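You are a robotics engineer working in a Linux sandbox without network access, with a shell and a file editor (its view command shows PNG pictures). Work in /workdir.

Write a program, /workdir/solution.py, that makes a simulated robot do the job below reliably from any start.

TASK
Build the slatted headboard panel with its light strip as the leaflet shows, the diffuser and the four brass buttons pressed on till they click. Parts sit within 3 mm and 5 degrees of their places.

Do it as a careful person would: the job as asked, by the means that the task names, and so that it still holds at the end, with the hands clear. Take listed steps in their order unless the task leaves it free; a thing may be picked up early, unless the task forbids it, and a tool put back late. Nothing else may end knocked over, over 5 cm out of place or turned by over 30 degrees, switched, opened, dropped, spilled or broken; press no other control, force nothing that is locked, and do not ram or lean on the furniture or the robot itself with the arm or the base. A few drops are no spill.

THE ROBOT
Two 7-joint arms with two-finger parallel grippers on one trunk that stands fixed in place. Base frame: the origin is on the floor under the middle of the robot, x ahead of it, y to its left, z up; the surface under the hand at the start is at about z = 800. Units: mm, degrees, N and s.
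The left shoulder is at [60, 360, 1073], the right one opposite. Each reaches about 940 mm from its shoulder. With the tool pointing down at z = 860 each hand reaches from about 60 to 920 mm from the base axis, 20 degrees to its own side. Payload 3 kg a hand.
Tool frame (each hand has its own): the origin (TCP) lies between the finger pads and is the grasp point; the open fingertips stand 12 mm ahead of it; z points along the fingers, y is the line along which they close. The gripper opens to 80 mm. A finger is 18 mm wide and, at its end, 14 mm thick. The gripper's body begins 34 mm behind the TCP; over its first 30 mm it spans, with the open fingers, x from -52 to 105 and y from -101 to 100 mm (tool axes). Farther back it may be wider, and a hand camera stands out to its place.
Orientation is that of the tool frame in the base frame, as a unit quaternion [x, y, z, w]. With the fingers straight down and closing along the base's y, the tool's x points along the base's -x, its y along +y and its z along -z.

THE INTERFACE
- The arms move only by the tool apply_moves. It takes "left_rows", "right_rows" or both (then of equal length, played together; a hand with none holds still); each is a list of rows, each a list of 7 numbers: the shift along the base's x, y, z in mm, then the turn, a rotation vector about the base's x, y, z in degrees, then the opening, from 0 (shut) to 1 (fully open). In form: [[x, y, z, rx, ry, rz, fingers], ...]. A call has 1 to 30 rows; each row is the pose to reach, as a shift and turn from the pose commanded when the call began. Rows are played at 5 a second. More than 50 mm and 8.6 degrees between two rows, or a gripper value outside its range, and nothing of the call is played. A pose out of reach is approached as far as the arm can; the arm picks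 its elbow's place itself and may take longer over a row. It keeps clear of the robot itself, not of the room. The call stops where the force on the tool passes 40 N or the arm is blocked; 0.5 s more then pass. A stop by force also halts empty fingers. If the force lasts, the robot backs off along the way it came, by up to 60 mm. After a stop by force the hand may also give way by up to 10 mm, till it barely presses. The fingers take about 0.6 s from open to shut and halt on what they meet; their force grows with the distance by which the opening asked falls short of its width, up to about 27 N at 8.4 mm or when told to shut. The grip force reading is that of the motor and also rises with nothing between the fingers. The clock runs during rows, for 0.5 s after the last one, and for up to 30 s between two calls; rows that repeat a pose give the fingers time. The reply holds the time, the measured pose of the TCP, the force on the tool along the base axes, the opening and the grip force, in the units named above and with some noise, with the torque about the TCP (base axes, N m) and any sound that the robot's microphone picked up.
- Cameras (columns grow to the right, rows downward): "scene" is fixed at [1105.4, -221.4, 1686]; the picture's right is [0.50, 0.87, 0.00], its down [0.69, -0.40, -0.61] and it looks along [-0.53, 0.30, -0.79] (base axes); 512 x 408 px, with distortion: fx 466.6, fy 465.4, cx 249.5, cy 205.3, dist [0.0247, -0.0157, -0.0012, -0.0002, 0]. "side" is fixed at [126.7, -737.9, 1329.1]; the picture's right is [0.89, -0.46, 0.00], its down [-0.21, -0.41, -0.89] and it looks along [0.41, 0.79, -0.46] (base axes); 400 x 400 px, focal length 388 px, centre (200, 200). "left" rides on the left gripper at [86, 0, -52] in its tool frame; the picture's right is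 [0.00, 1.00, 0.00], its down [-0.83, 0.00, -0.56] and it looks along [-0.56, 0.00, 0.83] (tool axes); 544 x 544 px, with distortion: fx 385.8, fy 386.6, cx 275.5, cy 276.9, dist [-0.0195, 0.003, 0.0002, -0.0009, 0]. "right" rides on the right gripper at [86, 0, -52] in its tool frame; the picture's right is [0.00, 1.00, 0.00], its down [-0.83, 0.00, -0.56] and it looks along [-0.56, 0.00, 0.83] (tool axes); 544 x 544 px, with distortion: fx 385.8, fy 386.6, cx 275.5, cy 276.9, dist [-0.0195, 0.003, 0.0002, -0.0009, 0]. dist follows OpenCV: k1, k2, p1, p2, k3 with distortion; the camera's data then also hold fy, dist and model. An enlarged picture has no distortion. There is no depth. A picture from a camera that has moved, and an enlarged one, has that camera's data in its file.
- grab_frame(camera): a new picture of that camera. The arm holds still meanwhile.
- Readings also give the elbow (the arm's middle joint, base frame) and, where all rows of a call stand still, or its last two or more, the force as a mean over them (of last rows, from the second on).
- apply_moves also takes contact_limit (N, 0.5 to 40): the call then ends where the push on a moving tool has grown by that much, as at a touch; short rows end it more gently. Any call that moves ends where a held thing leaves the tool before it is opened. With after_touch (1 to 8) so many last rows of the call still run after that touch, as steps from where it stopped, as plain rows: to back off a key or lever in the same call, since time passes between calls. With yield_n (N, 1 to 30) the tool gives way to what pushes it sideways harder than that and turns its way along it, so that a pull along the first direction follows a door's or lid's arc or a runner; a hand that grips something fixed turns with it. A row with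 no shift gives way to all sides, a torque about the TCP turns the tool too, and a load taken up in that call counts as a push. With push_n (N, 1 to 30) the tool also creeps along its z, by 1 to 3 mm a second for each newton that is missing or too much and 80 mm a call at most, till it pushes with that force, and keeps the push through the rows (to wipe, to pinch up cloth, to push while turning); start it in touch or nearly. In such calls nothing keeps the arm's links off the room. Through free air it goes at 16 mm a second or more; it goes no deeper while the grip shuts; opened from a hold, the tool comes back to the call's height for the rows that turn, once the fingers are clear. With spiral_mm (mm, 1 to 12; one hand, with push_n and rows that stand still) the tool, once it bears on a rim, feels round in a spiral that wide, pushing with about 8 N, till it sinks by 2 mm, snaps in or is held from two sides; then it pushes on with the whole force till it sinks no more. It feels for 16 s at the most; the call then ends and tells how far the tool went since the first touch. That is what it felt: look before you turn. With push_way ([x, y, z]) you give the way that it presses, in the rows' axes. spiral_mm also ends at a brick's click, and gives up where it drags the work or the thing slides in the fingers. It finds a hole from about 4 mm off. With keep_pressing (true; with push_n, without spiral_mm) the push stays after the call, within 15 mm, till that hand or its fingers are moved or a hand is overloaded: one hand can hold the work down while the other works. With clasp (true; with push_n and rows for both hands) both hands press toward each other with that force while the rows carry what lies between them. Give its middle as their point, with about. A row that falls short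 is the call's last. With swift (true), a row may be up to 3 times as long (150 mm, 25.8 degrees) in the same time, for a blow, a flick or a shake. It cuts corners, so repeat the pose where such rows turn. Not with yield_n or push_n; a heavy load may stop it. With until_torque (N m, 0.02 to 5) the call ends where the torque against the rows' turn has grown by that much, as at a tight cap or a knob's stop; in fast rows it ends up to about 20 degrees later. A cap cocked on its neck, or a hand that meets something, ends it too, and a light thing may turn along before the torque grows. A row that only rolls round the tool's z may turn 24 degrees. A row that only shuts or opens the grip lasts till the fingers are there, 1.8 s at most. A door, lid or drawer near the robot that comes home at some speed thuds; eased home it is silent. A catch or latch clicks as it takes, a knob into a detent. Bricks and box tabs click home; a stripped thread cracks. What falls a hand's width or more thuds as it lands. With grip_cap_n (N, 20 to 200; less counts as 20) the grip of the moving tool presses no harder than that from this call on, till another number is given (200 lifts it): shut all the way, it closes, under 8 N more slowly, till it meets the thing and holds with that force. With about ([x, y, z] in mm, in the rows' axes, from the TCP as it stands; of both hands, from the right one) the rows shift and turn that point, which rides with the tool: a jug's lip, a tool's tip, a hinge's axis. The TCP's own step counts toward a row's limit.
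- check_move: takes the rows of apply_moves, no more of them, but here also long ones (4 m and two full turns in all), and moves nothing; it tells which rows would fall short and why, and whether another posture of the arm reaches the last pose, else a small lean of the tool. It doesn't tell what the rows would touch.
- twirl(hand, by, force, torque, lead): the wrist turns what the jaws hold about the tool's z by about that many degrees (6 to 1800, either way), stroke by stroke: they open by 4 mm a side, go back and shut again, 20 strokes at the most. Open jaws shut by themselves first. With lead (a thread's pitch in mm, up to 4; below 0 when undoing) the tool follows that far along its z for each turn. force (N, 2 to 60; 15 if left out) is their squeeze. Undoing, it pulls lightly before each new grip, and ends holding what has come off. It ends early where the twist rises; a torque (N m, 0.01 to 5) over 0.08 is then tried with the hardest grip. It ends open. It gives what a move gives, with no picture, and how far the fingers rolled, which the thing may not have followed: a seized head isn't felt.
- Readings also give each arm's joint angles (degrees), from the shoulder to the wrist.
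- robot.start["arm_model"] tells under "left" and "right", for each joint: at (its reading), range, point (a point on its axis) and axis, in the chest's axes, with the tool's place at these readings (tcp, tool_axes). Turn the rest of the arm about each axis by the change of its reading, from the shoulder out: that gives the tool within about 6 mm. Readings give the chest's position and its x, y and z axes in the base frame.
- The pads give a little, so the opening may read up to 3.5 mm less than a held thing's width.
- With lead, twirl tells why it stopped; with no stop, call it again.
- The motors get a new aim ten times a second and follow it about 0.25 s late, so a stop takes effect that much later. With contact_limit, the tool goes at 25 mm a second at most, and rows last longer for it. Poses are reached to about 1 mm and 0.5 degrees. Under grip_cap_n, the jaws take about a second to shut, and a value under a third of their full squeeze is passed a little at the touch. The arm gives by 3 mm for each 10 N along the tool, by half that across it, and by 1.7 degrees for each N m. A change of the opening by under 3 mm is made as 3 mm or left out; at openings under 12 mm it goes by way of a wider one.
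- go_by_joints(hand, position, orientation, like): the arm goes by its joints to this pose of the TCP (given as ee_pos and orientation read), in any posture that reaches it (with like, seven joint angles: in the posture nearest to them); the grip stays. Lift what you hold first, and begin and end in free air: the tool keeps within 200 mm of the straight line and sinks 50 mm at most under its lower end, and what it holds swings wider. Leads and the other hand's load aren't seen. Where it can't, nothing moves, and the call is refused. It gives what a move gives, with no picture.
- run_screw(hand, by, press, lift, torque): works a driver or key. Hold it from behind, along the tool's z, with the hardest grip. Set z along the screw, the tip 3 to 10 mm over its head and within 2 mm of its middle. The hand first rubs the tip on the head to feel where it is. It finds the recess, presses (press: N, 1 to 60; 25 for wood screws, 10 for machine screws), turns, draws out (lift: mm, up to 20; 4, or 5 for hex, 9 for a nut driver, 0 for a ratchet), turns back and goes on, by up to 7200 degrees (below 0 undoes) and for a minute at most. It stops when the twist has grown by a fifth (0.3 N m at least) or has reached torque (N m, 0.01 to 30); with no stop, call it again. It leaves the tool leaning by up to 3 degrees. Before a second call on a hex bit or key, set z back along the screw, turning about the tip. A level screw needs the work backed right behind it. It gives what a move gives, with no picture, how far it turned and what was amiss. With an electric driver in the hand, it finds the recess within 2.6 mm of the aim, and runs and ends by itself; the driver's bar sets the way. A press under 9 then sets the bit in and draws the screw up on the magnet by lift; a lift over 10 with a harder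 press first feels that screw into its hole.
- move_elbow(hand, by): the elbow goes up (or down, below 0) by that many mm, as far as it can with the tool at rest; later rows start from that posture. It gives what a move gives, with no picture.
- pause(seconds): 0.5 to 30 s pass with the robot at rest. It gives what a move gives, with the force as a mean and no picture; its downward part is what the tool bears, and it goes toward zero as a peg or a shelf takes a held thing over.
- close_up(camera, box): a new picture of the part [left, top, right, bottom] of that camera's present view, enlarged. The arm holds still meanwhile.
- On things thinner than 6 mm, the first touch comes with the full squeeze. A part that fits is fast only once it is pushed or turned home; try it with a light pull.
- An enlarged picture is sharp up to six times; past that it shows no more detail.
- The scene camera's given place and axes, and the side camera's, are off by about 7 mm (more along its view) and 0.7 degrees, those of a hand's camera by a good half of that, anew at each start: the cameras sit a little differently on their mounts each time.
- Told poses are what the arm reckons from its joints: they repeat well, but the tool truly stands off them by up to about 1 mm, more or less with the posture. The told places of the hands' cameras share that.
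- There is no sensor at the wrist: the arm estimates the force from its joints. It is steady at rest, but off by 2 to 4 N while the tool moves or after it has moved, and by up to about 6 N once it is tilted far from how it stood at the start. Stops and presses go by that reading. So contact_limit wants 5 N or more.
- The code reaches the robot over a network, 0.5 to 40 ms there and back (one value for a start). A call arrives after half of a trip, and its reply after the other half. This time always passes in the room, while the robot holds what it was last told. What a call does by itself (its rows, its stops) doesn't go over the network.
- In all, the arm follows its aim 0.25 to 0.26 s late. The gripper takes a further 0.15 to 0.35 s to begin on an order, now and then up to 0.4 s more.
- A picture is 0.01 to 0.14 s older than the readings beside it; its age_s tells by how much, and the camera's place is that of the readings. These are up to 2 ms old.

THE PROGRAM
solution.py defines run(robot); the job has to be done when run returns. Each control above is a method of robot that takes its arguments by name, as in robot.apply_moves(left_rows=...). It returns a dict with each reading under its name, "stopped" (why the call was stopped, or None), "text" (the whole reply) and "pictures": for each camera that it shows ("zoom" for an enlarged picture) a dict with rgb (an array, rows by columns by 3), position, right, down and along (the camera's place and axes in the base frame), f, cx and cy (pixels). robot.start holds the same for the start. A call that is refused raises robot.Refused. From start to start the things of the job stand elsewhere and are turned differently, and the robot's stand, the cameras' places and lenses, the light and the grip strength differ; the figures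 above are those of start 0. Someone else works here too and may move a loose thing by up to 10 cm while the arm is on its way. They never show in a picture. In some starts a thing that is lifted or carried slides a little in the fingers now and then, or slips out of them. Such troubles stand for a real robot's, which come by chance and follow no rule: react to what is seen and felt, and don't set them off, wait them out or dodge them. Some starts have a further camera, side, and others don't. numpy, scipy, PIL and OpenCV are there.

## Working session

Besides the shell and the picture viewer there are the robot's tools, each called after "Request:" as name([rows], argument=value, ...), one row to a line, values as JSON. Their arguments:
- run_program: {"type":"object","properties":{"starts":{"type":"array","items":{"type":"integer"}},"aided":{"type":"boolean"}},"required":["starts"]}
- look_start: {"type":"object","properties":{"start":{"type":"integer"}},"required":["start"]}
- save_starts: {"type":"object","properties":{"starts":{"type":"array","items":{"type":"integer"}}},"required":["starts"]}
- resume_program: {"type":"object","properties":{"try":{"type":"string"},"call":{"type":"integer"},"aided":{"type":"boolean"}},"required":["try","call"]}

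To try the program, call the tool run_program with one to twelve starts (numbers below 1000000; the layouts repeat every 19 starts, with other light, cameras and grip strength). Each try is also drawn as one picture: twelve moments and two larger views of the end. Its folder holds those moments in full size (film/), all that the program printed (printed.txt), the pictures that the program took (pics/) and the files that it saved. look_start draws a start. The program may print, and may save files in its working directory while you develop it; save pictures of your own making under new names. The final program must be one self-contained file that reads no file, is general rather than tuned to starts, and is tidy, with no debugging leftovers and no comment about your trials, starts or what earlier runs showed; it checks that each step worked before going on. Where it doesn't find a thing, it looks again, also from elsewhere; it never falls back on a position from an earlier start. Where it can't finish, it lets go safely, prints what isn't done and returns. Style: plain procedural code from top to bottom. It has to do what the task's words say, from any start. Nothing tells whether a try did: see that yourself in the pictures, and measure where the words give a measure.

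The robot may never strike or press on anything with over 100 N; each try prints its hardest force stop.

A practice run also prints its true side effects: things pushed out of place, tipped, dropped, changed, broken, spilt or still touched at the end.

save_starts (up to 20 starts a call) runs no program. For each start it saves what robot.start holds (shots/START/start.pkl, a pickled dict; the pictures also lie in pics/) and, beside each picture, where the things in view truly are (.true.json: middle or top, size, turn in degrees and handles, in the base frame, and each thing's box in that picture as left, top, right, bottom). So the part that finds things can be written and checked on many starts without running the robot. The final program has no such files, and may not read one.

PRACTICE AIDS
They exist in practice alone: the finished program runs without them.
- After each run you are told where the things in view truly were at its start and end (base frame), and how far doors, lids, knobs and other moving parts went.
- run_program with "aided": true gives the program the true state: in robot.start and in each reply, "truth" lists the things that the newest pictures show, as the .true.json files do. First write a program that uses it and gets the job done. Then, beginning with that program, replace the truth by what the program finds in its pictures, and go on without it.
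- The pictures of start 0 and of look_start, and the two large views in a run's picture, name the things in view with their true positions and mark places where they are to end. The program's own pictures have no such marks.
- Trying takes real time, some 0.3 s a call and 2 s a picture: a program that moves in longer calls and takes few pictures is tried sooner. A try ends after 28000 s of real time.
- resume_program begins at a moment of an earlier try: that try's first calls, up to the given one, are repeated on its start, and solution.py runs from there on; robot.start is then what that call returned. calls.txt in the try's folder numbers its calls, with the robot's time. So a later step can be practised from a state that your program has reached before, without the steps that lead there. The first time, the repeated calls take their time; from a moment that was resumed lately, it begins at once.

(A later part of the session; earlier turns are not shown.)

```bash
cd /workdir; ls; wc -l src/*; cat src/a_base.py src/g_arm.py
```

```text
build.py
d1.py
d2.py
d3.py
dbg.py
e1.py
e2.py
e3.py
e4.py
ed.py
lay.py
lib0.py
lib1.py
lib2.py
m1.py
m2.py
m3.py
m4.py
off.py
p1.py
p2.py
p3.py
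p4.py
p5.py
p6.py
p7.py
patch.py
pics
runs
shots
solution.py
src
start0
steps.py
summ.py
sv.py
sv2.py
t1.py
t10.py
t11.py
t12.py
t13.py
t14.py
t15.py
t16.py
t17.py
t18.py
t19.py
t2.py
t20.py
t21.py
t22.py
t23.py
t24.py
t25.py
t26.py
t27.py
t28.py
t29.py
t3.py
t30.py
t31.py
t32.py
t33.py
t34.py
t35.py
t36.py
t37.py
t38.py
t39.py
t4.py
t40.py
t41.py
t42.py
t43.py
t44.py
t45.py
t46.py
t47.py
t5.py
t6.py
t7.py
t8.py
t9.py
tidy1.py
tools.py
unused.py
v
x_drag.py
x_drill.py
x_drop.py
x_exp.py
x_gun.py
x_short.py
x_unw.py
    78 src/a_base.py
   179 src/b_shapes.py
   207 src/c_fit.py
    61 src/d_panel.py
   284 src/e_find.py
    72 src/f_buttons.py
   291 src/g_arm.py
   267 src/h_survey.py
   252 src/i_plan.py
   240 src/j_handle.py
   186 src/k_seat.py
    60 src/z_run.py
  2177 total
"""Builds the slatted headboard panel with its light strip.

Lengths are in mm, angles in degrees and poses are 4 x 4 matrices. Once the panel is found,
all poses are given in its frame: origin in the middle of its top face, x away from the robot.
A part's own frame lies in the middle of its bounding box, x along the part and z up.
"""
from contextlib import suppress
from itertools import compress, islice, product

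import cv2
import numpy as np
from scipy.ndimage import gaussian_filter1d, maximum_filter1d, percentile_filter
from scipy.spatial.transform import Rotation

HANDS = ('left', 'right')
SIDE = {'left': 1, 'right': -1}
BOARD_LEVEL = -12.0
TABLE_LEVEL = -24.0
SHORT_DOWELS = [(x, y) for x in (-45, 45) for y in (-133, 133)]
TALL_DOWELS = [(x, y) for x in (-93, 93) for y in (-110, 110)]
NOTCH_PITCH = 36.0
WANTED = {'batten': 2, 'channel': 1, 'strip': 1, 'diffuser': 1, 'oak slat': 4, 'walnut slat': 2, 'rail': 2, 'button': 4}

STATE = {}


# ---------------------------------------------------------------- poses

def shift(x=0.0, y=0.0, z=0.0):
    pose = np.eye(4)
    pose[:3, 3] = x, y, z
    return pose


def turn(x=0.0, y=0.0, z=0.0):
    """The pose that turns by this rotation vector."""
    pose = np.eye(4)
    pose[:3, :3] = Rotation.from_rotvec([x, y, z], degrees=True).as_matrix()
    return pose


def twist(values):
    return shift(*values[:3]) @ turn(*values[3:6])


def turn_vector(pose):
    return Rotation.from_matrix(pose[:3, :3]).as_rotvec(degrees=True)


def inverse(pose):
    return np.linalg.inv(pose)


def apply(pose, points):
    return np.asarray(points, float) @ pose[:3, :3].T + pose[:3, 3]


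def length(vector):
    return np.linalg.norm(vector, axis=-1)


def heading(vector):
    return np.degrees(np.arctan2(vector[1], vector[0]))


def tilt_of(pose):
    return np.degrees(np.arccos(np.clip(pose[2, 2], -1, 1)))


def apart(a, b):
    """Distance and angle between two poses."""
    return length(a[:3, 3] - b[:3, 3]), length(turn_vector(a @ inverse(b)))


def lattice(*axes):
    return np.stack(np.meshgrid(*axes, indexing='ij'), -1).reshape(-1, len(axes)).astype(float)


# ---------------------------------------------------------------- moving the arms

DOWN = turn(y=180)
CAMERA_PLACE = np.array([86.0, 0.0, -52.0])
CAMERA_ANGLE = 34.2
FINGER_POINTS = skin(finger_boxes(0)[:4], 3)
BODY_POINTS = np.vstack([
    skin([box(-21, 21, -101, 101, -46, -34), box(-52, -28, -18, 18, -60, -46), box(70, 106, -16, 16, -66, -42)], 7),
    skin([box(-32, 32, -103, 103, -110, -56), box(0, 110, -16, 16, -95, -66)], 14),
    *[circle(0, 0, z, 56, 20)[:, :3] for z in range(-280, -119, 20)]])
WRIST_POINTS = np.vstack([circle(0, 0, z, np.sqrt(62 ** 2 - z ** 2))[:, :3] for z in (-60, -45, -25, 0, 30)])
SHORT_STEPS = [(0, 0, 12)] + [12 * turn(z=yaw)[:3, 0] for yaw in range(0, 360, 45)]
# A route is (level, shift along x at its start, in its middle, at its end).
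DETOURS = ((0, 0, 0), (0, -90, 0), (0, 70, 0), (-80, 0, 0), (0, 0, -80), (-80, 0, -80), (0, -180, 0))
ROUTES = sorted(((level, *shifts) for level in (0, 70, 100, 140, 200, 260, 330) for shifts in DETOURS),
                key=lambda route: 1.5 * max(route[0], 50) + sum(map(abs, route[1:])))


def reading(hand, name):
    return STATE['reply'][f'{hand}_{name}']


def tool_pose(hand):
    pose = shift(*reading(hand, 'ee_pos'))
    pose[:3, :3] = Rotation.from_quat(reading(hand, 'orientation')).as_matrix()
    return STATE['frame'][hand] @ pose


def in_base(hand, pose):
    return inverse(STATE['frame'][hand]) @ pose


def from_shoulder(hand, point):
    return point - apply(STATE['frame'][hand], [60, 360 * SIDE[hand], 1073])


def lean_and_yaw(hand, tool):
    """The tool's lean from straight down, its yaw as the wrist has to take it, and the wrist's middle yaw."""
    axis = np.cross([0, 0, -1], tool[:3, 2])
    lean = axis / max(length(axis), 1e-9) * np.degrees(np.arctan2(length(axis), -tool[2, 2]))
    middle = heading(from_shoulder(hand, tool[:3, 3] - 207 * tool[:3, 2])) - 45 * SIDE[hand]
    yaw = heading((turn(*-lean) @ tool @ DOWN)[:, 0])
    return lean, middle + (yaw - middle + 180) % 360 - 180, middle


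def wrist_and_forearm(hand, tool):
    """Roughly where the wrist lies from the shoulder, and how the forearm points, with the elbow up."""
    approach = tool[:3, 2]
    forearm = flange = from_shoulder(hand, tool[:3, 3] - 207 * approach)
    for _ in range(3):
        outward = forearm - (forearm @ approach) * approach
        wrist = flange - 88 * outward / length(outward)
        span = length(wrist)
        up = np.array([0, 0, 1]) - wrist[2] * wrist / span ** 2
        bend = np.arccos(np.clip((span ** 2 + 393 ** 2 - 327 ** 2) / (2 * span * 393), -1, 1)) + np.radians(12)
        forearm = np.cos(bend) * wrist / span - np.sin(bend) * up / length(up)
    return wrist, forearm


def reach(hand, tool):
    """Roughly by how many mm the pose lies inside what the arm reaches."""
    wrist, forearm = wrist_and_forearm(hand, tool)
    _, yaw, middle = lean_and_yaw(hand, tool)
    return min(length(wrist) - 213, 715 - length(wrist), 3 * (160 - abs(yaw - middle)),
               3 * np.degrees(np.arccos(forearm @ tool[:3, 2])))


def between(hand, start, waypoints, step=45.0):
    """The poses of the rows that lead through these waypoints."""
    poses = []
    for goal in waypoints:
        (lean_a, yaw_a, _), (lean_b, yaw_b, _) = lean_and_yaw(hand, start), lean_and_yaw(hand, goal)
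        swing = abs(yaw_b - yaw_a) + length(lean_b - lean_a)
        count = int(np.ceil(max(apart(start, goal)[0] / step, swing / 8, 0.01)))
        for done in np.arange(1, count + 1) / count:
            poses.append(shift(*(start + done * (goal - start))[:3, 3]) @ turn(*(lean_a + done * (lean_b - lean_a)))
                         @ turn(z=yaw_a + done * (yaw_b - yaw_a)) @ DOWN)
        start = goal
    return poses


def play(hand, poses, **options):
    """Sends one call of rows, and counts the clicks heard."""
    start = in_base(hand, STATE['aim'][hand])
    rows = [[*(pose - start)[:3, 3], *turn_vector(pose @ inverse(start)), STATE['opening'][hand] / 80]
            for pose in (in_base(hand, pose) for pose in poses)]
    STATE['reply'] = STATE['robot'].apply_moves(**{f'{hand}_rows': np.array(rows).tolist()}, **options)
    STATE['aim'][hand] = poses[-1]
    STATE['clicks'] += any(news.startswith('heard') and ('snap' in news or 'click' in news)
                           for news in STATE['reply']['text'].splitlines())
    dbg_reply(hand, options)  #DBG


def move(hand, waypoints, step=45.0, **options):
    """Moves along straight lines. Returns whether the hand got to the end; if not, it rests where it got to."""
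    poses = between(hand, STATE['aim'][hand], waypoints, step)
    poses.append(poses[-1])
    for first in range(0, len(poses), 30):
        play(hand, poses[first:first + 30], **options)
        aim = STATE['aim'][hand]
        if not STATE['reply']['stopped'] and not options and max(apart(tool_pose(hand), aim)) > 1.2:
            play(hand, [aim] * 3)
        distance, angle = apart(tool_pose(hand), aim)
        if STATE['reply']['stopped'] or distance > 4 or angle > 3:
            if not options or not STATE['reply']['stopped']: dbg('SHORT', hand, aim[:3, 3].round(), distance, angle, dbg_text(), reading(hand, 'joint angles'), reach(hand, aim))  #DBG
            if not STATE['reply']['stopped']:
                play(hand, (between(hand, aim, [tool_pose(hand)]) + [tool_pose(hand)] * 2)[:30])
            STATE['aim'][hand] = tool_pose(hand)
            return False
        if not options:
            miss = inverse(aim) @ tool_pose(hand)
            STATE['aim'][hand] = aim @ twist((1 if distance > 1.5 else 0.4) * np.r_[miss[:3, 3], turn_vector(miss)])
    return True


def set_fingers(hand, opening):
    STATE['opening'][hand] = opening
    play(hand, [STATE['aim'][hand]] * 2)


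def obstacles(without=()):
    """Relief maps of everything on the bench: one for the fingers, and a wider one for the rest of the hand."""
    parts = [part for part in STATE['parts'] if not any(part is other for other in without)]
    heights = np.maximum(relief(STATE['fixed'] + STATE['screens'][:1] + parts), STATE['clutter'])
    return cv2.dilate(heights, np.ones((3, 3))), cv2.dilate(heights, np.ones((7, 7)))


def overhang_gap(points):
    """How far the points stay from the noses of the drill and the glue gun, less a margin."""
    gaps = [np.inf]
    for nose in STATE['screens'][1:]:
        x, y, z = apply(inverse(nose['pose']), points).T
        for _, _, radius, foot, top in SHAPES[nose['kind']]['posts']:
            gaps.append(np.max([np.hypot(x, y) - radius, foot - z, z - top], 0).min())
    return min(gaps) - 12


def clearance(maps, hand, tool, gap, load=()):
    """How far the fingers, the hand, the wrist and the points of the load stay from what is on the bench."""
    finger = FINGER_POINTS + [0, gap / 2, 0]
    fingers = apply(tool, np.vstack([finger, finger * [1, -1, 1]]))
    wrist = wrist_and_forearm(hand, tool)[0] - from_shoulder(hand, np.zeros(3))
    rest = np.vstack([apply(tool, np.vstack([BODY_POINTS, *load])), wrist + WRIST_POINTS])
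    above = min((points[:, 2] - heights[cells(points)]).min() for points, heights in zip((fingers, rest), maps))
    return min(above, overhang_gap(np.vstack([fingers[::5], rest])))


def raised(pose, level):
    return shift(z=max(level - pose[2, 3], 0)) @ pose


def way_out(room, tool):
    """This pose and, where it is hemmed in, short steps from it into the open. room gives a pose's clearance."""
    poses = [tool]
    while room(poses[-1]) < 3 and len(poses) < 30:
        steps = [shift(*step) @ poses[-1] for step in SHORT_STEPS]
        poses.append(max((step for step in steps if min(apart(step, pose)[0] for pose in poses) > 11), key=room))
    if len(poses) > 1: dbg('WAY OUT', tool[:3, 3].round(), [round(room(pose)) for pose in poses], (poses[-1] - tool)[:3, 3].round())  #DBG
    return poses


def route(hand, goal, part):
    """The waypoints of a low and short way to the goal that is clear and in reach, or None."""
    maps, gap = obstacles([part]), max(STATE['opening'][hand], reading(hand, 'finger_gap'))
    load = [apply(part['hold'], skin(SHAPES[part['kind']]['boxes'], 8))] if part else []

    def room(pose):
        return clearance(maps, hand, pose, gap, load)

    (*lead_out, start), (*lead_in, end) = way_out(room, STATE['aim'][hand]), way_out(room, goal)
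    wanted = np.clip(min(room(start), room(end)) - 1, 2, 18)
    best, best_fault = None, 10 * max(wanted, 3)
    for level, back_out, detour, come_in in ROUTES:
        if 0 < level < min(start[2, 3], end[2, 3]):
            continue
        leave, arrive = shift(x=back_out) @ start, shift(x=come_in) @ end
        a, b = raised(leave, level), raised(arrive, level)
        straight = between(hand, a, [b], 20)
        ways = [leave, a] + [shift(x=detour) @ straight[len(straight) // 2]] * (detour != 0) + [b, arrive, end]
        poses = between(hand, start, ways, 20)
        fault = shortfall = max(0, *(3 - reach(hand, pose) for pose in poses))
        for pose in poses:
            if fault < best_fault:
                fault = max(fault, shortfall + 10 * (wanted - room(pose)))
        if fault < best_fault:
            best, best_fault = [*lead_out, start, *ways, *lead_in[::-1]], fault
        if fault == 0:
            break
    if best_fault: dbg('POOR ROUTE', hand, best_fault, start[:3, 3].round(), goal[:3, 3].round())  #DBG
    return best and ([way for last, way in zip(best, best[1:]) if max(apart(last, way)) > 1e-3] or [goal])


def unwind(hand, part):
    """Brings the shoulder's joints back to their middle where the arm has wound itself round them."""
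    if abs(reading(hand, 'joint angles')[2]) < 50:
        return
    x, y, z = STATE['aim'][hand][:3, 3]
    level = shift(min(x, 20), y, max(z, 130)) @ turn(z=lean_and_yaw(hand, STATE['aim'][hand])[1]) @ DOWN
    ways = route(hand, level, part) or route(hand, raised(STATE['aim'][hand], 130), part)
    if not ways or not move(hand, ways):
        return
    joints, aside = reading(hand, 'joint angles'), shift(y=150 * SIDE[hand]) @ STATE['aim'][hand]
    for goal in [STATE['aim'][hand]] + [aside] * (len(route(hand, aside, part) or ()) == 1):
        pose, swing = in_base(hand, goal), -SIDE[hand] * float(heading(from_shoulder(hand, goal[:3, 3])))
        with suppress(STATE['robot'].Refused):
            STATE['reply'] = STATE['robot'].go_by_joints(
                hand=hand, position=pose[:3, 3].tolist(), like=[swing, 10, 0, joints[3], 0, joints[5], joints[6]],
                orientation=Rotation.from_matrix(pose[:3, :3]).as_quat().tolist())
            break
    dbg('UNWIND', hand, goal is aside, joints, reading(hand, 'joint angles'))  #DBG
    STATE['aim'][hand] = tool_pose(hand)


def travel(hand, goal, part=None):
    """Takes the hand, and the part in it, to the goal. Returns whether it got there."""
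    for _ in range(2):
        unwind(hand, part)
        ways = route(hand, goal, part)
        if ways and move(hand, ways):
            return True
        if not ways or STATE['reply']['stopped']:
            break
    return False


def park(hand):
    """Takes the hand out of the way, to its own side."""
    goal = STATE['frame'][hand] @ shift(330, 640 * SIDE[hand], 1180) @ turn(z=20 * SIDE[hand]) @ DOWN
    if apart(STATE['aim'][hand], goal)[0] > 20 and not travel(hand, goal):
        move(hand, [raised(STATE['aim'][hand], goal[2, 3]), goal])


def take_turn(hand):
    """Only one hand works over the bench at a time."""
    park(other_hand(hand))
    STATE['hand'] = hand


def other_hand(hand):
    return HANDS[hand == HANDS[0]]


# ---------------------------------------------------------------- looking

def snap(hand):
    STATE['reply'] = {**STATE['reply'], **STATE['robot'].grab_frame(camera=hand)}
    return make_view(hand, STATE['reply']['pictures'][hand], tool_pose(hand), reading(hand, 'finger_gap'))


def view_pose(point, distance, yaw, tilt):
    """The tool's pose for a look at the point, which then lies a little above the picture's middle."""
    attitude = turn(z=yaw) @ turn(y=CAMERA_ANGLE - tilt - 6) @ DOWN
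    sight = apply(turn(z=yaw) @ turn(y=-tilt), [0, 0, -1])
    return shift(*(point - distance * sight - apply(attitude, CAMERA_PLACE))) @ attitude


def find_viewpoint(hand, point, distance, yaw, tilt, maps):
    """The pose nearest to the wanted look that is clear, in reach and not screened."""
    changes = lattice((0, 40, 90), (0, -20, 20, -40, 40, -70, 70), (0, -10, 10, -20, 20, -32))
    for farther, swing, nod in changes[np.argsort(abs(changes) @ [0.3, 0.7, 1], kind='stable')]:
        tool = view_pose(point, distance + farther, yaw + swing, tilt + nod)
        eye = apply(tool, CAMERA_PLACE)
        screened = any(behind(np.array([point]), eye, screen['pose'], SHAPES[screen['kind']]['boxes'], 4)[0]
                       for screen in STATE['screens'] if point[2] < 100)
        if not screened and reach(hand, tool) > 25 and clearance(maps, hand, tool, 80) > 25:
            return tool
    return None


def look(hand, point, looks):
    """Pictures of the point; each look is (distance, swing from the arm's own direction, tilt)."""
    take_turn(hand)
    STATE['opening'][hand] = 80
    views, maps, point = [], obstacles(), np.array(point, float)
    goals = [find_viewpoint(hand, point, distance, heading(from_shoulder(hand, point)) + swing, tilt, maps)
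             for distance, swing, tilt in looks]
    goals = [goal for goal in goals if goal is not None]
    while goals:
        yaw = lean_and_yaw(hand, STATE['aim'][hand])[1]
        if travel(hand, goals.pop(int(np.argmin([abs(lean_and_yaw(hand, goal)[1] - yaw) for goal in goals])))):
            views.append(snap(hand))
    return views


def looking_hand(point):
    """The hand that is at work, unless the point lies much better for the other one."""
    spans = {hand: length(from_shoulder(hand, point)[:2]) for hand in HANDS}
    hand = STATE['hand']
    return hand if spans[hand] < max(800, spans[other_hand(hand)]) else other_hand(hand)
```

```bash
cd /workdir; cat src/h_survey.py src/i_plan.py
```

```text
# ---------------------------------------------------------------- getting to know the bench

ZONES = ((20, 350), (10, -340), (-90, 0))
FAR_ZONES = ((-110, 470), (170, 430), (-110, -480), (140, -450), (90, 120), (90, -120), (-130, 200), (-130, -200))


def change_frame(hand, panel):
    """From now on this hand's poses are given in the frame of the panel."""
    STATE['frame'][hand] = inverse(panel) @ STATE['frame'][hand]
    STATE['aim'][hand] = inverse(panel) @ STATE['aim'][hand]


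def in_frame(view, panel):
    return {**view, **{key: inverse(panel) @ view[key] for key in ('told', 'eye', 'tool')}}


def find_panel():
    """Looks for the panel from high above. Returns the view that shows it, or None."""
    for hand, y in (('left', 80), ('right', -80), ('left', 300), ('right', -300)):
        take_turn(hand)
        middle = np.array([530, y, 800 - TABLE_LEVEL])
        move(hand, [view_pose(middle, 500, 0, 8)])
        view = snap(hand)
        panel = spot_panel(view, middle)
        if panel is not None:
            panel = fit_pose([view], 'panel', panel, (4, 4, 0, 0, 0, 2))
            if clarity([view], 'panel', panel) > 0.4:
                for each in HANDS:
                    change_frame(each, panel)
                return in_frame(view, panel)
    return None


def measure_screen(views, screen, spread, leads=((0, 0),)):
    """Fits something tall, starting at each of these shifts from where it is thought to be."""
    kind = screen['kind']
    poses = [search_pose(views, kind, shift(*lead) @ screen['pose'], spread) for lead in leads]
    poses = [fit_pose(views, kind, pose, np.divide(spread, 3)) for pose in poses]
    screen['pose'] = max(poses, key=lambda pose: share(support(views, kind, pose)[0]))
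    dbg(screen['kind'], screen['pose'][:3, 3], heading(screen['pose'][:, 0]), share(support(views, kind, screen['pose'])[0]))  #DBG


def calibrate_hand(hand):
    for distance in (330, 370):
        views = look(hand, (0, 0, 0), [(distance, -65, 25), (distance, 0, 38), (distance, 65, 25)])
        across = np.cross([0, 0, 1], from_shoulder(hand, np.zeros(3)))
        for way in (-90, 90):
            views += look(hand, way * across / length(across), [(distance + 60, 0, 5)])
        panel = calibrate(hand, views, np.eye(4))
        if panel is not None:
            dbg('calibrated', hand, len(views), STATE['dbg'][0][:12], np.median(abs(STATE['dbg'][1])))  #DBG
            STATE['tint'][hand] = board_colour([in_frame(view, panel) for view in views])
            change_frame(hand, panel)
            return True
    return False


def stereo_heights(views, points):
    """How high the marks and edges over these points lie that two views show alike; elsewhere, the table's level."""
    baseline = (views[0]['eye'] - views[-1]['eye'])[:3, 3] * [1, 1, 0]
    step, levels, matches = baseline / (length(baseline) + 1e-9), np.arange(TABLE_LEVEL, 80, 2), []
    for level in levels:
        spots = points * [1, 1, 0] + [0, 0, level]
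        a, b = (np.log((sample(view['image'], project(view, spots - step)) + 8)
                       / (sample(view['image'], project(view, spots + step)) + 8)) for view in (views[0], views[-1]))
        matches.append(2 * cv2.blur((a * b).sum(2), (5, 5)) / (cv2.blur((a * a + b * b).sum(2), (5, 5)) + 0.008))
    heights = levels[np.argmax(matches, 0)]
    rivals = np.where(abs(levels[:, None, None] - heights) > 9, matches, 0).max(0)
    distinct = np.max(matches, 0) > np.maximum(rivals + 0.2, 0.65)
    return cv2.erode(np.where(distinct, heights, TABLE_LEVEL), np.ones((2, 2)))


def note_clutter(views, middle, half):
    """Whatever else stands on the table counts as an obstacle: what stands out clearly, and what is faint but big."""
    unlike, known = np.inf, STATE['screens'] + STATE['parts']
    for view, rise in product(views, (2, 14)):
        image, points, seen = top_view(view, (*middle, TABLE_LEVEL + rise), half, CELL, known)
        shades, beside = shade_of(view, cv2.blur(image, (3, 3))), on_bench(points) & (off_board(points) > 4)
        change = length((shades - np.median(shades[seen & beside], 0)) / (0.7, 0.055, 0.09))
        unlike = np.minimum(unlike, np.where(seen, change, np.inf) * np.where(beside, 1, np.nan))
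    heights, free = stereo_heights(views, points), np.isfinite(unlike)
    for limit, least, lowest in ((2.2, 5, TABLE_LEVEL), (0.9, 9, TABLE_LEVEL + 24)):
        odd = cv2.morphologyEx((free & (unlike > limit)).astype(np.uint8), cv2.MORPH_OPEN, np.ones((least, least)))
        free &= odd == 0
        for contour in cv2.findContours(odd, cv2.RETR_EXTERNAL, cv2.CHAIN_APPROX_SIMPLE)[0]:
            patch = cv2.fillConvexPoly(np.zeros_like(odd), cv2.convexHull(contour), 1)
            width = 2 * CELL * cv2.distanceTransform(patch, cv2.DIST_L2, 3).max()
            likely = np.sort(heights[(patch > 0) & (heights > lowest) & (heights < TABLE_LEVEL + 1.8 * width)])
            np.maximum.at(STATE['clutter'], cells(points[patch > 0]), max([*likely[-5:-4], TABLE_LEVEL]))


def is_known(part):
    return any(part is other for other in STATE['parts'])


def is_doubtful(part):
    """A part that lies askew on the panel never shows very clearly."""
    return part['clarity'] < (0.52 if over_panel(part['pose'][:3, 3]) else 0.6)


def unclutter(part):
    """Takes a part out of the map of the clutter."""
    row, column = cells(part['pose'][:3, 3])
    if abs(STATE['clutter'][row, column] - part['pose'][2, 3] - 10) < 12:
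        cv2.floodFill(STATE['clutter'], None, (int(column), int(row)), TABLE_LEVEL)
    size = SHAPES[part['kind']]['size'] / 2 + 3
    around = apply(part['pose'], lattice(*[np.arange(-half, half, 1.3) for half in size[:2]], [0]))
    STATE['clutter'][cells(around[on_bench(around)])] = TABLE_LEVEL


def note_part(part):
    """Adds a part to those known. Of each kind only the likeliest are kept."""
    STATE['parts'].append(part)
    same = sorted(parts_of(part['kind']), key=lambda other: -other['clarity'] - other['placed'])
    for extra in same[WANTED[part['kind']]:]:
        forget(extra)
    if is_known(part) and not is_doubtful(part):
        unclutter(part)


def forget(part):
    STATE['parts'] = [other for other in STATE['parts'] if other is not part]


def parts_of(kind):
    return [part for part in STATE['parts'] if part['kind'] == kind]


def loose_parts():
    return [part for part in STATE['parts'] if not part['placed']]


def neighbours(part):
    return STATE['fixed'][:1] + STATE['screens'] + [other for other in STATE['parts'] if other is not part]


def refit(views, part, up=(0, 0, 1)):
    """Fits a part from where it was last seen. Returns the pose, and how clearly each edge sample shows."""
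    kind, rise = part['kind'], abs(up @ part['pose'][:3, :3])
    views, others = edge_views(kind, views), neighbours(part)
    pose = fit_pose(views, kind, part['pose'], np.r_[1.5 - 1.1 * rise, (0.4 + 0.3 * rise) * (kind != 'button')], others)
    return pose, support(views, kind, pose, others)[0]


def take_stock(views, middle, half):
    """Checks the known parts against the views and looks for the missing and doubtful ones. Returns those found."""
    for part in loose_parts():
        values = refit(views, part)[1]
        if len(values) > 25 and values.mean() < 0.35:
            part['clarity'] = min(part['clarity'], values.mean())
    sure = [part for part in STATE['parts'] if part['placed'] or part['clarity'] > SURE]
    kinds = [kind for kind in WANTED if sum(part['kind'] == kind for part in sure) < WANTED[kind]]
    hints = [part for part in loose_parts() if part['clarity'] <= SURE and part['kind'] != 'button']
    found = find_bars(views, kinds, middle, half, sure, hints)
    if 'button' in kinds:
        found += find_buttons(views, middle, half, sure + found)
    for part in found:
        rivals = [other for other in loose_parts() if overlap(part, other) > 0.3]
        if all(other['clarity'] < part['clarity'] for other in rivals):
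            for other in rivals:
                part['misses'] = other['misses']
                forget(other)
            note_part(part)
    dbg_save('stock', views=[view['call'] for view in views], middle=middle, half=half, sure=sure, kinds=kinds, hints=hints, found=found)  #DBG
    return [part for part in found if is_known(part)]


def scan(middle, distance=450):
    """Looks over a zone of the bench and notes the parts there. Returns the views."""
    middle = np.array([*middle, BOARD_LEVEL], float)
    hand = min(HANDS, key=lambda hand: length(from_shoulder(hand, middle)) - 150 * (hand == STATE['hand']))
    views = look(hand, middle, [(distance, -35, 16), (distance, 35, 16)])
    take_stock(views, middle, 0.62 * distance)
    dbg_parts('scan')  #DBG
    return views


def survey():
    """Finds the panel, calibrates both hands on it and takes stock of the parts. Returns whether that worked."""
    for hand in HANDS:
        move(hand, [raised(STATE['aim'][hand], 1200)])
    view = find_panel()
    if view is None:
        return False
    STATE['fixed'] = [make_thing('panel', np.eye(4)), make_thing('jig', np.eye(4))]
    for zone in KEEP_OUT:
        rows, columns = cells(np.array(zone))
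        STATE['clutter'][rows[0]:rows[1] + 1, columns[0]:columns[1] + 1] = 400
    STATE['screens'] = leaflet, *noses = [make_thing('leaflet', shift(158, 0, TABLE_LEVEL)),
                                          make_thing('drill', shift(180, 380, 180) @ turn(y=90)),
                                          make_thing('glue gun', shift(110, -550, 100) @ turn(z=-60) @ turn(y=90))]
    measure_screen([view], leaflet, (7, 10, 0, 0, 0, 2.5), lattice(range(-15, 46, 15), range(-100, 101, 20)))
    for hand, zone, nose in zip(HANDS, ZONES, noses):
        if not calibrate_hand(hand):
            return False
        views = look(hand, apply(nose['pose'], [0, 0, 60]), [(300, -35, 30), (300, 35, 30)])
        measure_screen(views, nose, (4, 15, 20, 2, 0, 0))
        views = scan(zone)
        if views:
            note_clutter(views, np.add(zone, (80, 0)), 260)
    measure_screen(scan(ZONES[2]), leaflet, (5, 7, 0, 0, 0, 1.5), lattice((-12, 0, 12), (-15, 0, 15)))
    return True


def inspect(part):
    """Takes a close look at a loose part. Returns the part as freshly measured, or None where it is gone."""
    kind, size = part['kind'], SHAPES[part['kind']]['size'][0]
    distance = max(1.15 * size + 60, 170)
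    for _ in range(2):
        place = part['pose'][:3, 3]
        views = look(looking_hand(place), place, [(distance, -35, 26), (distance, 35, 26)])
        for other in loose_parts():
            if other['kind'] == kind and length(other['pose'][:3, 3] - place) < 30:
                other['clarity'] = min(other['clarity'], DOUBTFUL)
        found = [other for other in take_stock(views, place, size / 2 + 100) if other['kind'] == kind]
        forget(part)
        if not found:
            dbg('GONE', kind, place)  #DBG
            return None
        part = min(found, key=lambda other: length(other['pose'][:3, 3] - place) - 150 * other['clarity'])
        dbg_part('inspect', part)  #DBG
        if len(views) == 2 and length(part['pose'][:3, 3] - place) < 40:
            break
    return part


def look_for(kind, place):
    """Looks for a part that has gone missing about this place, and on the panel, where it would be in the way."""
    for middle, distance in ((place[:2], 300), ((0, 0), 360), (place[:2], 450)):
        if sum(part['placed'] or part['clarity'] > 0.55 for part in parts_of(kind)) < WANTED[kind]:
            scan(middle, distance)


def locate(kind, seat):
    """A loose part of this kind, freshly measured, or None. A doubtful one is taken only after a full search."""
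    zones = [None] + [(zone, 450) for zone in ZONES] + [(zone, 320) for zone in FAR_ZONES]
    for zone in zones:
        if zone:
            for other in loose_parts():  # it may have been taken for one of these
                if other['kind'] != kind and any({kind, other['kind']} <= set(family) for family in BAR_FAMILIES):
                    other['clarity'] = min(other['clarity'], SURE)
            scan(*zone)
        last = zone is zones[-1]
        for _ in range(WANTED[kind] + 1):
            loose = [part for part in loose_parts() if part['kind'] == kind and (last or 'passed over' not in part)]
            if not loose:
                break
            known = min(loose, key=lambda part: awkwardness(part, seat))
            part = inspect(known)
            if part is None:
                look_for(kind, known['pose'][:3, 3])
            elif last or part['misses'] or not is_doubtful(part):
                unclutter(part)
                return part
            else:
                dbg('PASSED OVER')  #DBG
                part['passed over'] = True
    return None


def awkwardness(part, seat):
    """Parts that lie on the panel come first, and doubtful ones last."""
    place = part['pose'][:3, 3]
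    return (length(place - seat[:3, 3]) - 2000 * over_panel(place)
            + 1000 * (part['clarity'] < 0.6) + 100 * len(part['misses']))


# ---------------------------------------------------------------- choosing a grasp
# For each kind: how deep the fingers reach down its sides, and how far from its middle toward the
# camera they take it (so that the camera sees an end or a hole); the better choices come first.

GRASPS = {
    'batten': ((17, 13, 9), (18, -18)),
    'channel': ((12, 8), (8, 20, 0, 35, -20)),
    'strip': ((4.5,), (0, 15, 28, -12)),
    'diffuser': ((7,), (8, 18, 30, 0)),
    'oak slat': ((12, 7), (8, 20, 0, 35, 50, -20)),
    'walnut slat': ((12, 7), (8, 20, 0, 35, 50, -20)),
    'rail': ((12,), (40,)),
    'button': ((11, 8), (0,)),
}
HOVER = 45
RAIL_STOP = 11  # the slats stop the fingers this high; from there a rail slides down its dowels
DOME_GAP = 13
PITCHES = (0, 12, -12, 24, 36)
TIPPING_PITCHES = (48, 42, 36, -30, -25, -20)
SIDEWAYS = np.array([(0, 1, 0), (0, -1, 0), (1, 0, 0), (-1, 0, 0)])
SPARE_SPOTS = lattice((-165, -100, -30, 40), (0, -120, 120, -230, 230, -300, 300, -370, 370), (0, 90))


def is_upright(kind, pose):
    return tilt_of(pose) < (22 if kind == 'button' else 45)


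def lean_of(kind, pose):
    """How far a bar is rolled off its side, where that is too far for the hand to follow; else 0."""
    frame = stance(kind, pose)[0]
    roll = np.degrees(np.arctan2(frame[2, 1], frame[2, 2]))
    return roll if kind != 'button' and abs(roll) > 18 else 0.0


def grasp_frame(part):
    """The part's frame with z upward and y across the jaws, and its size along those axes."""
    kind, pose = part['kind'], part['pose']
    if kind == 'button':
        yaw = heading(pose[:, 2]) * (abs(pose[2, 2]) <= 0.92)
        return shift(*pose[:3, 3]) @ turn(z=yaw), np.array([18, 18, 15 + 3 * length(pose[:2, 2])])
    (frame, size), upright = stance(kind, pose), turn(x=-lean_of(kind, pose))
    if kind == 'rail' and tilt_of(pose) > 162:  # its lip is out of the fingers' way
        return frame @ shift(y=5), size - [0, 10, 0]
    return frame @ upright, abs(upright[:3, :3]) @ size


def grasp_pose(frame, size, yaw, offset, depth, pitch):
    """With a pitch above 0 the camera's side of the hand is raised."""
    tip = 12 * np.cos(np.radians(pitch)) + 9 * abs(np.sin(np.radians(pitch)))
    return frame @ turn(z=yaw) @ shift(pitch / 12 - offset, 0, size[2] / 2 + tip - depth) @ turn(y=pitch) @ DOWN


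def grasps(part, depths, offsets, pitches):
    """The grasps that are clear and in reach, the best first."""
    frame, size = grasp_frame(part)
    maps, found = obstacles([part]), []
    any_way_round = part['kind'] == 'button' and abs(part['pose'][2, 2]) > 0.92
    for yaw, offset, depth, pitch in lattice(range(0, 360, 10 if any_way_round else 180), offsets, depths, pitches):
        if part['kind'] == 'button' and depth < 7 + abs(pitch) / 12:  # the pads would meet only its dome
            continue
        tool = grasp_pose(frame, size, yaw, offset, depth, pitch)
        misses = sum(distance < 8 and angle < 25 for distance, angle in (apart(tool, miss) for miss in part['misses']))
        for hand in HANDS:
            margin = min(reach(hand, tool), reach(hand, shift(z=HOVER) @ tool))
            if margin < 10 or clearance(maps, hand, shift(z=HOVER) @ tool, 60) < 4:
                continue
            rooms = [(min(clearance(maps, hand, tool, size[1] + leeway), 2), leeway) for leeway in (16, 9, 4)]
            room, leeway = max(rooms, key=lambda pair: pair[0] + pair[1] / 40)
            cost = (12 * (2 - room) + (16 - leeway) / 2 + 2 * offsets.index(offset) + 8 * depths.index(depth)
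                    + abs(pitch) / 2 + max(0, 50 - margin) / 4 + 6 * (hand != STATE['hand']) + 10 * misses)
            if room > 0:
                found.append({'hand': hand, 'tool': tool, 'up': np.array([0, 0, 1]), 'width': size[1], 'leeway': leeway,
                              'hold': inverse(tool) @ part['pose'], 'cost': cost})
    return sorted(found, key=lambda grasp: grasp['cost'])


def equal_poses(kind, pose):
    """The poses in which a part looks the same."""
    yaws = {'rail': (0,), 'button': range(0, 360, 15)}.get(kind, (0, 180))
    return [pose @ turn(z=yaw) for yaw in yaws]


def best_goal(hand, hold, goals, width, maps):
    """Of these poses for a held part, the one that suits the arm best, and its cost; None where none will do."""
    best, best_cost, yaw_now = None, np.inf, lean_and_yaw(hand, STATE['aim'][hand])[1]
    for goal in goals:
        tool = goal @ inverse(hold)
        margin = min(reach(hand, tool), reach(hand, shift(z=50) @ tool))
        _, yaw, middle = lean_and_yaw(hand, tool)
        cost = max(0, 50 - margin) / 4 + abs(yaw - middle) / 60 + abs(yaw - yaw_now) / 200
        if margin >= 10 and cost < best_cost and clearance(maps, hand, tool, width + 4) > 0.5:
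            best, best_cost = goal, cost
    return best, best_cost


def seat_maps(part):
    """What is in the way at a part's seat. The fingers just fit between the slats, so these are left out."""
    placed = [other for other in STATE['parts'] if other['placed']]
    maps = obstacles([part] + [other for other in placed if other['kind'] not in ('batten', 'button')])
    return [heights - RAIL_STOP * (part['kind'] == 'rail') for heights in maps]


def plan_seating(part, seat):
    """The cheapest grasp with which one hand brings the part straight to its seat, or None."""
    kind, maps, best = part['kind'], seat_maps(part), None
    for grasp in grasps(part, *GRASPS[kind], PITCHES):
        if best and grasp['cost'] >= best['cost']:
            break
        cost = grasp['cost'] + best_goal(grasp['hand'], grasp['hold'], equal_poses(kind, seat), grasp['width'], maps)[1]
        if cost < (best['cost'] if best else np.inf):
            best = {**grasp, 'cost': cost}
    return best


def plan_pick(part, seat):
    """The grasp for seating the part, else one for turning it over or for taking it to a better place. May be None."""
    kind, (_, size) = part['kind'], grasp_frame(part)
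    offsets = tuple(dict.fromkeys(way * min(span, size[0] / 2 - 9) for span in (18, 54, 90, 126) for way in (1, -1)))
    if is_upright(kind, part['pose']) and not lean_of(kind, part['pose']):
        options = [plan_seating(part, seat)]
        if options[0] is None:
            depths = GRASPS[kind][0]
            options = grasps(part, depths, offsets, PITCHES + (-24,)) or grasps(part, depths[:1], offsets, (42, 48))
    elif kind == 'button':
        options = grasps(part, (size[2] - 2, size[2] - 5, size[2] - 7), offsets, TIPPING_PITCHES + (0,))
        options.sort(key=lambda grasp: grasp['cost']
                     + 3 * min(tilt_of(turn(y=pitch) @ DOWN @ grasp['hold']) for pitch in (-25, 48)))
    else:
        depths = (0.62 * size[2], (0.5 if lean_of(kind, part['pose']) else 0.35) * size[2])
        options = (grasps(part, depths, (66 if size[0] == 160 else 54,), (0, 12))
                   or grasps(part, depths, offsets, PITCHES + (-24,)))
    return options[0] if options else None


def supposing(part, pose, plan, seat):
    """What this way of planning gives if the part lay in that pose."""
    kept, part['pose'] = part['pose'], pose
    grasp = plan(part, seat)
    part['pose'] = kept
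    return grasp


def find_blocker(part, seat):
    """A loose neighbour without which the part is much easier to take, and that can itself be taken; or None."""
    known, points = STATE['parts'], apply(part['pose'], skin(SHAPES[part['kind']]['boxes'], 20))
    grasp = plan_pick(part, seat)
    for other in loose_parts():
        gap = (abs(apply(inverse(other['pose']), points)) - SHAPES[other['kind']]['size'] / 2).max(1).min()
        if other is not part and gap < 100 and len(other['misses']) < 2:
            forget(other)
            freed = plan_pick(part, seat)
            STATE['parts'] = known
            if freed and (grasp is None or freed['cost'] < grasp['cost'] - 5) and plan_pick(other, seat):
                return other
    return None


def fingertip_poses(points, maps, gap=0):
    """The hands, with their poses, that can set their fingertips on one of these points."""
    tools = [shift(*point) @ turn(z=yaw) @ shift(z=12) @ DOWN for point in points for yaw in range(0, 360, 15)]
    return [(hand, tool) for hand in HANDS for tool in tools
            if reach(hand, tool) > 15 and clearance(maps, hand, tool, gap) > 0]


def slide_options(part, maps):
    """Ways of shifting a part along the bench: the fingertips' poses, the direction, and whether it is drawn.

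    A button goes with its dome between the fingers. A bar is pushed from behind, or else drawn by its top.
    """
    frame, size = grasp_frame(part)
    directions = [turn(z=yaw)[:3, 0] for yaw in range(0, 360, 15)]
    if part['kind'] == 'button':
        touches = fingertip_poses(apply(frame, [(0, 0, size[2] / 2 - 2)]), maps, DOME_GAP)
        return [([touch for touch in touches if abs(touch[1][:3, 1] @ way) > 0.95], way, True) for way in directions]
    options = []
    for way in SIDEWAYS:
        point = apply(frame, [0, 0, max(size[2] / 2 - 9, 3 - size[2] / 2)] - way * (size / 2 + 18))
        options.append((fingertip_poses([point], maps), frame[:3, :3] @ way * [1, 1, 0], False))
    touches = fingertip_poses(apply(frame, lattice((0, -0.25, 0.25), (0, -0.25, 0.25), [0.5]) * size), maps)
    return options + [(touches, way, True) for way in directions]


def plan_slide(part, seat):
    """Hand, pose, opening, way and manner for shifting the part to where it can be taken, or None."""
    (frame, size), maps, gap = grasp_frame(part), obstacles([part]), DOME_GAP * (part['kind'] == 'button')
    sole = apply(frame, lattice(np.linspace(-1, 1, 21), (-1, 1), (-1,)) * (size / 2 - [4, 4, 0]))
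    floor, best, best_cost = np.clip(maps[0][cells(sole)] - sole[:, 2], -3, 0), None, np.inf
    for (touches, direction, drawn), distance in product(slide_options(part, maps), (25, 50)):
        way, steps = distance * direction, np.linspace(8, 1.15 * distance, 8)[:, None] * direction
        unevenness = abs(np.maximum(maps[0][cells(sole + steps[:, None])] - sole[:, 2], -3) - floor).max()
        if best_cost < 20 + 25 * drawn or unevenness > 2.5:
            continue
        touch = next(((hand, tool) for hand, tool in touches if reach(hand, shift(*way) @ tool) > 15
                      and all(clearance(maps, hand, shift(*step) @ tool, gap) > 0 for step in steps)), None)
        grasp = touch and supposing(part, shift(*way) @ part['pose'], plan_pick, seat)
        if grasp and grasp['cost'] + 25 * drawn < best_cost:
            best, best_cost = (*touch, gap, way, drawn), grasp['cost'] + 25 * drawn
    return best


def plan_nudge(part, seat):
    """The same for a push on the part's top edge: toward upright or the open, and after each miss another way."""
    (frame, size), maps = grasp_frame(part), obstacles([part])
    pushes = [(side, 28 * frame[:3, :3] @ side * [1, 1, 0]) for side in SIDEWAYS]
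    pushes.sort(key=lambda push: push[1] @ part['pose'][:3, 2])
    if not lean_of(part['kind'], part['pose']):
        pushes.sort(key=lambda push: supposing(part, shift(*push[1]) @ part['pose'], plan_pick, seat) is None)
    first = len(part['misses']) % len(pushes)
    for (side, way), depth in product(pushes[first:] + pushes[:first], (12, 9, 6, 3.5)):
        for hand, tool in fingertip_poses([apply(frame, [0, 0, size[2] / 2 - depth] - side * (size / 2 + 18))], maps):
            if all(clearance(maps, hand, shift(*done * way) @ tool, 0) > 0 for done in np.linspace(0.2, 1.15, 6)):
                return hand, tool, 0, way, False
    return None


def spare_places(part, seat):
    """Level poses on free patches of the board: first those from where the part can be seated, the nearest first."""
    heights, size, second_best = obstacles([part])[1], SHAPES[part['kind']]['size'], []
    around = lattice(*[np.arange(-half, half + 1, 4) for half in size[:2] / 2 + [14, 18]], [0])
    sole = lattice([-0.45, 0.45], [-1, 1], [0]) * size
    distances = length(SPARE_SPOTS[:, :2] - seat[:2, 3]) + 0.5 * length(SPARE_SPOTS[:, :2] - part['pose'][:2, 3])
    for other in loose_parts():
        if other['misses'] and other is not part:  # it needs the room
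            distances += 5 * np.maximum(230 - length(SPARE_SPOTS[:, :2] - other['pose'][:2, 3]), 0)
    for x, y, yaw in SPARE_SPOTS[np.argsort(distances)]:
        place = shift(x, y, BOARD_LEVEL + size[2] / 2) @ turn(z=yaw)
        if heights[cells(apply(place, around))].max() < BOARD_LEVEL + 1 and off_board(apply(place, sole)).max() < -8:
            for pose in (place, place @ turn(z=180))[:1 + (part['kind'] == 'rail')]:
                plan = supposing(part, pose, plan_seating, seat)
                if plan and plan['cost'] < 25:
                    yield pose
                else:
                    second_best.append(pose)
    yield from second_best


def resting_goals(part, place):
    """Groups of poses in which the held part could be set down at this place, the better groups first.

    A bar keeps the side up that is up in the hand. A button is tipped as far toward standing as the hand can.
    """
    kind, in_hand = part['kind'], DOWN @ part['hold']
    if kind != 'button':
        frame, size = stance(kind, in_hand)
        fingertips = apply(inverse(frame) @ DOWN, [(-9, 0, 12), (9, 0, 12)])[:, 2].min()
        level = shift(*place[:2, 3], BOARD_LEVEL + max(size[2] / 2, 1.5 - fingertips)) @ turn(z=heading(place[:, 0]))
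        return [[pose @ inverse(frame) @ in_hand for pose in equal_poses(kind, level)]]
    spot, centred = shift(*place[:2, 3], BOARD_LEVEL + 12), shift(*-in_hand[:3, 3]) @ in_hand
    attitudes = sorted((turn(y=pitch) @ centred for pitch in TIPPING_PITCHES + PITCHES), key=tilt_of)
    return [[spot @ turn(z=yaw) @ attitude for yaw in range(0, 360, 30)] for attitude in attitudes[:3]]
```

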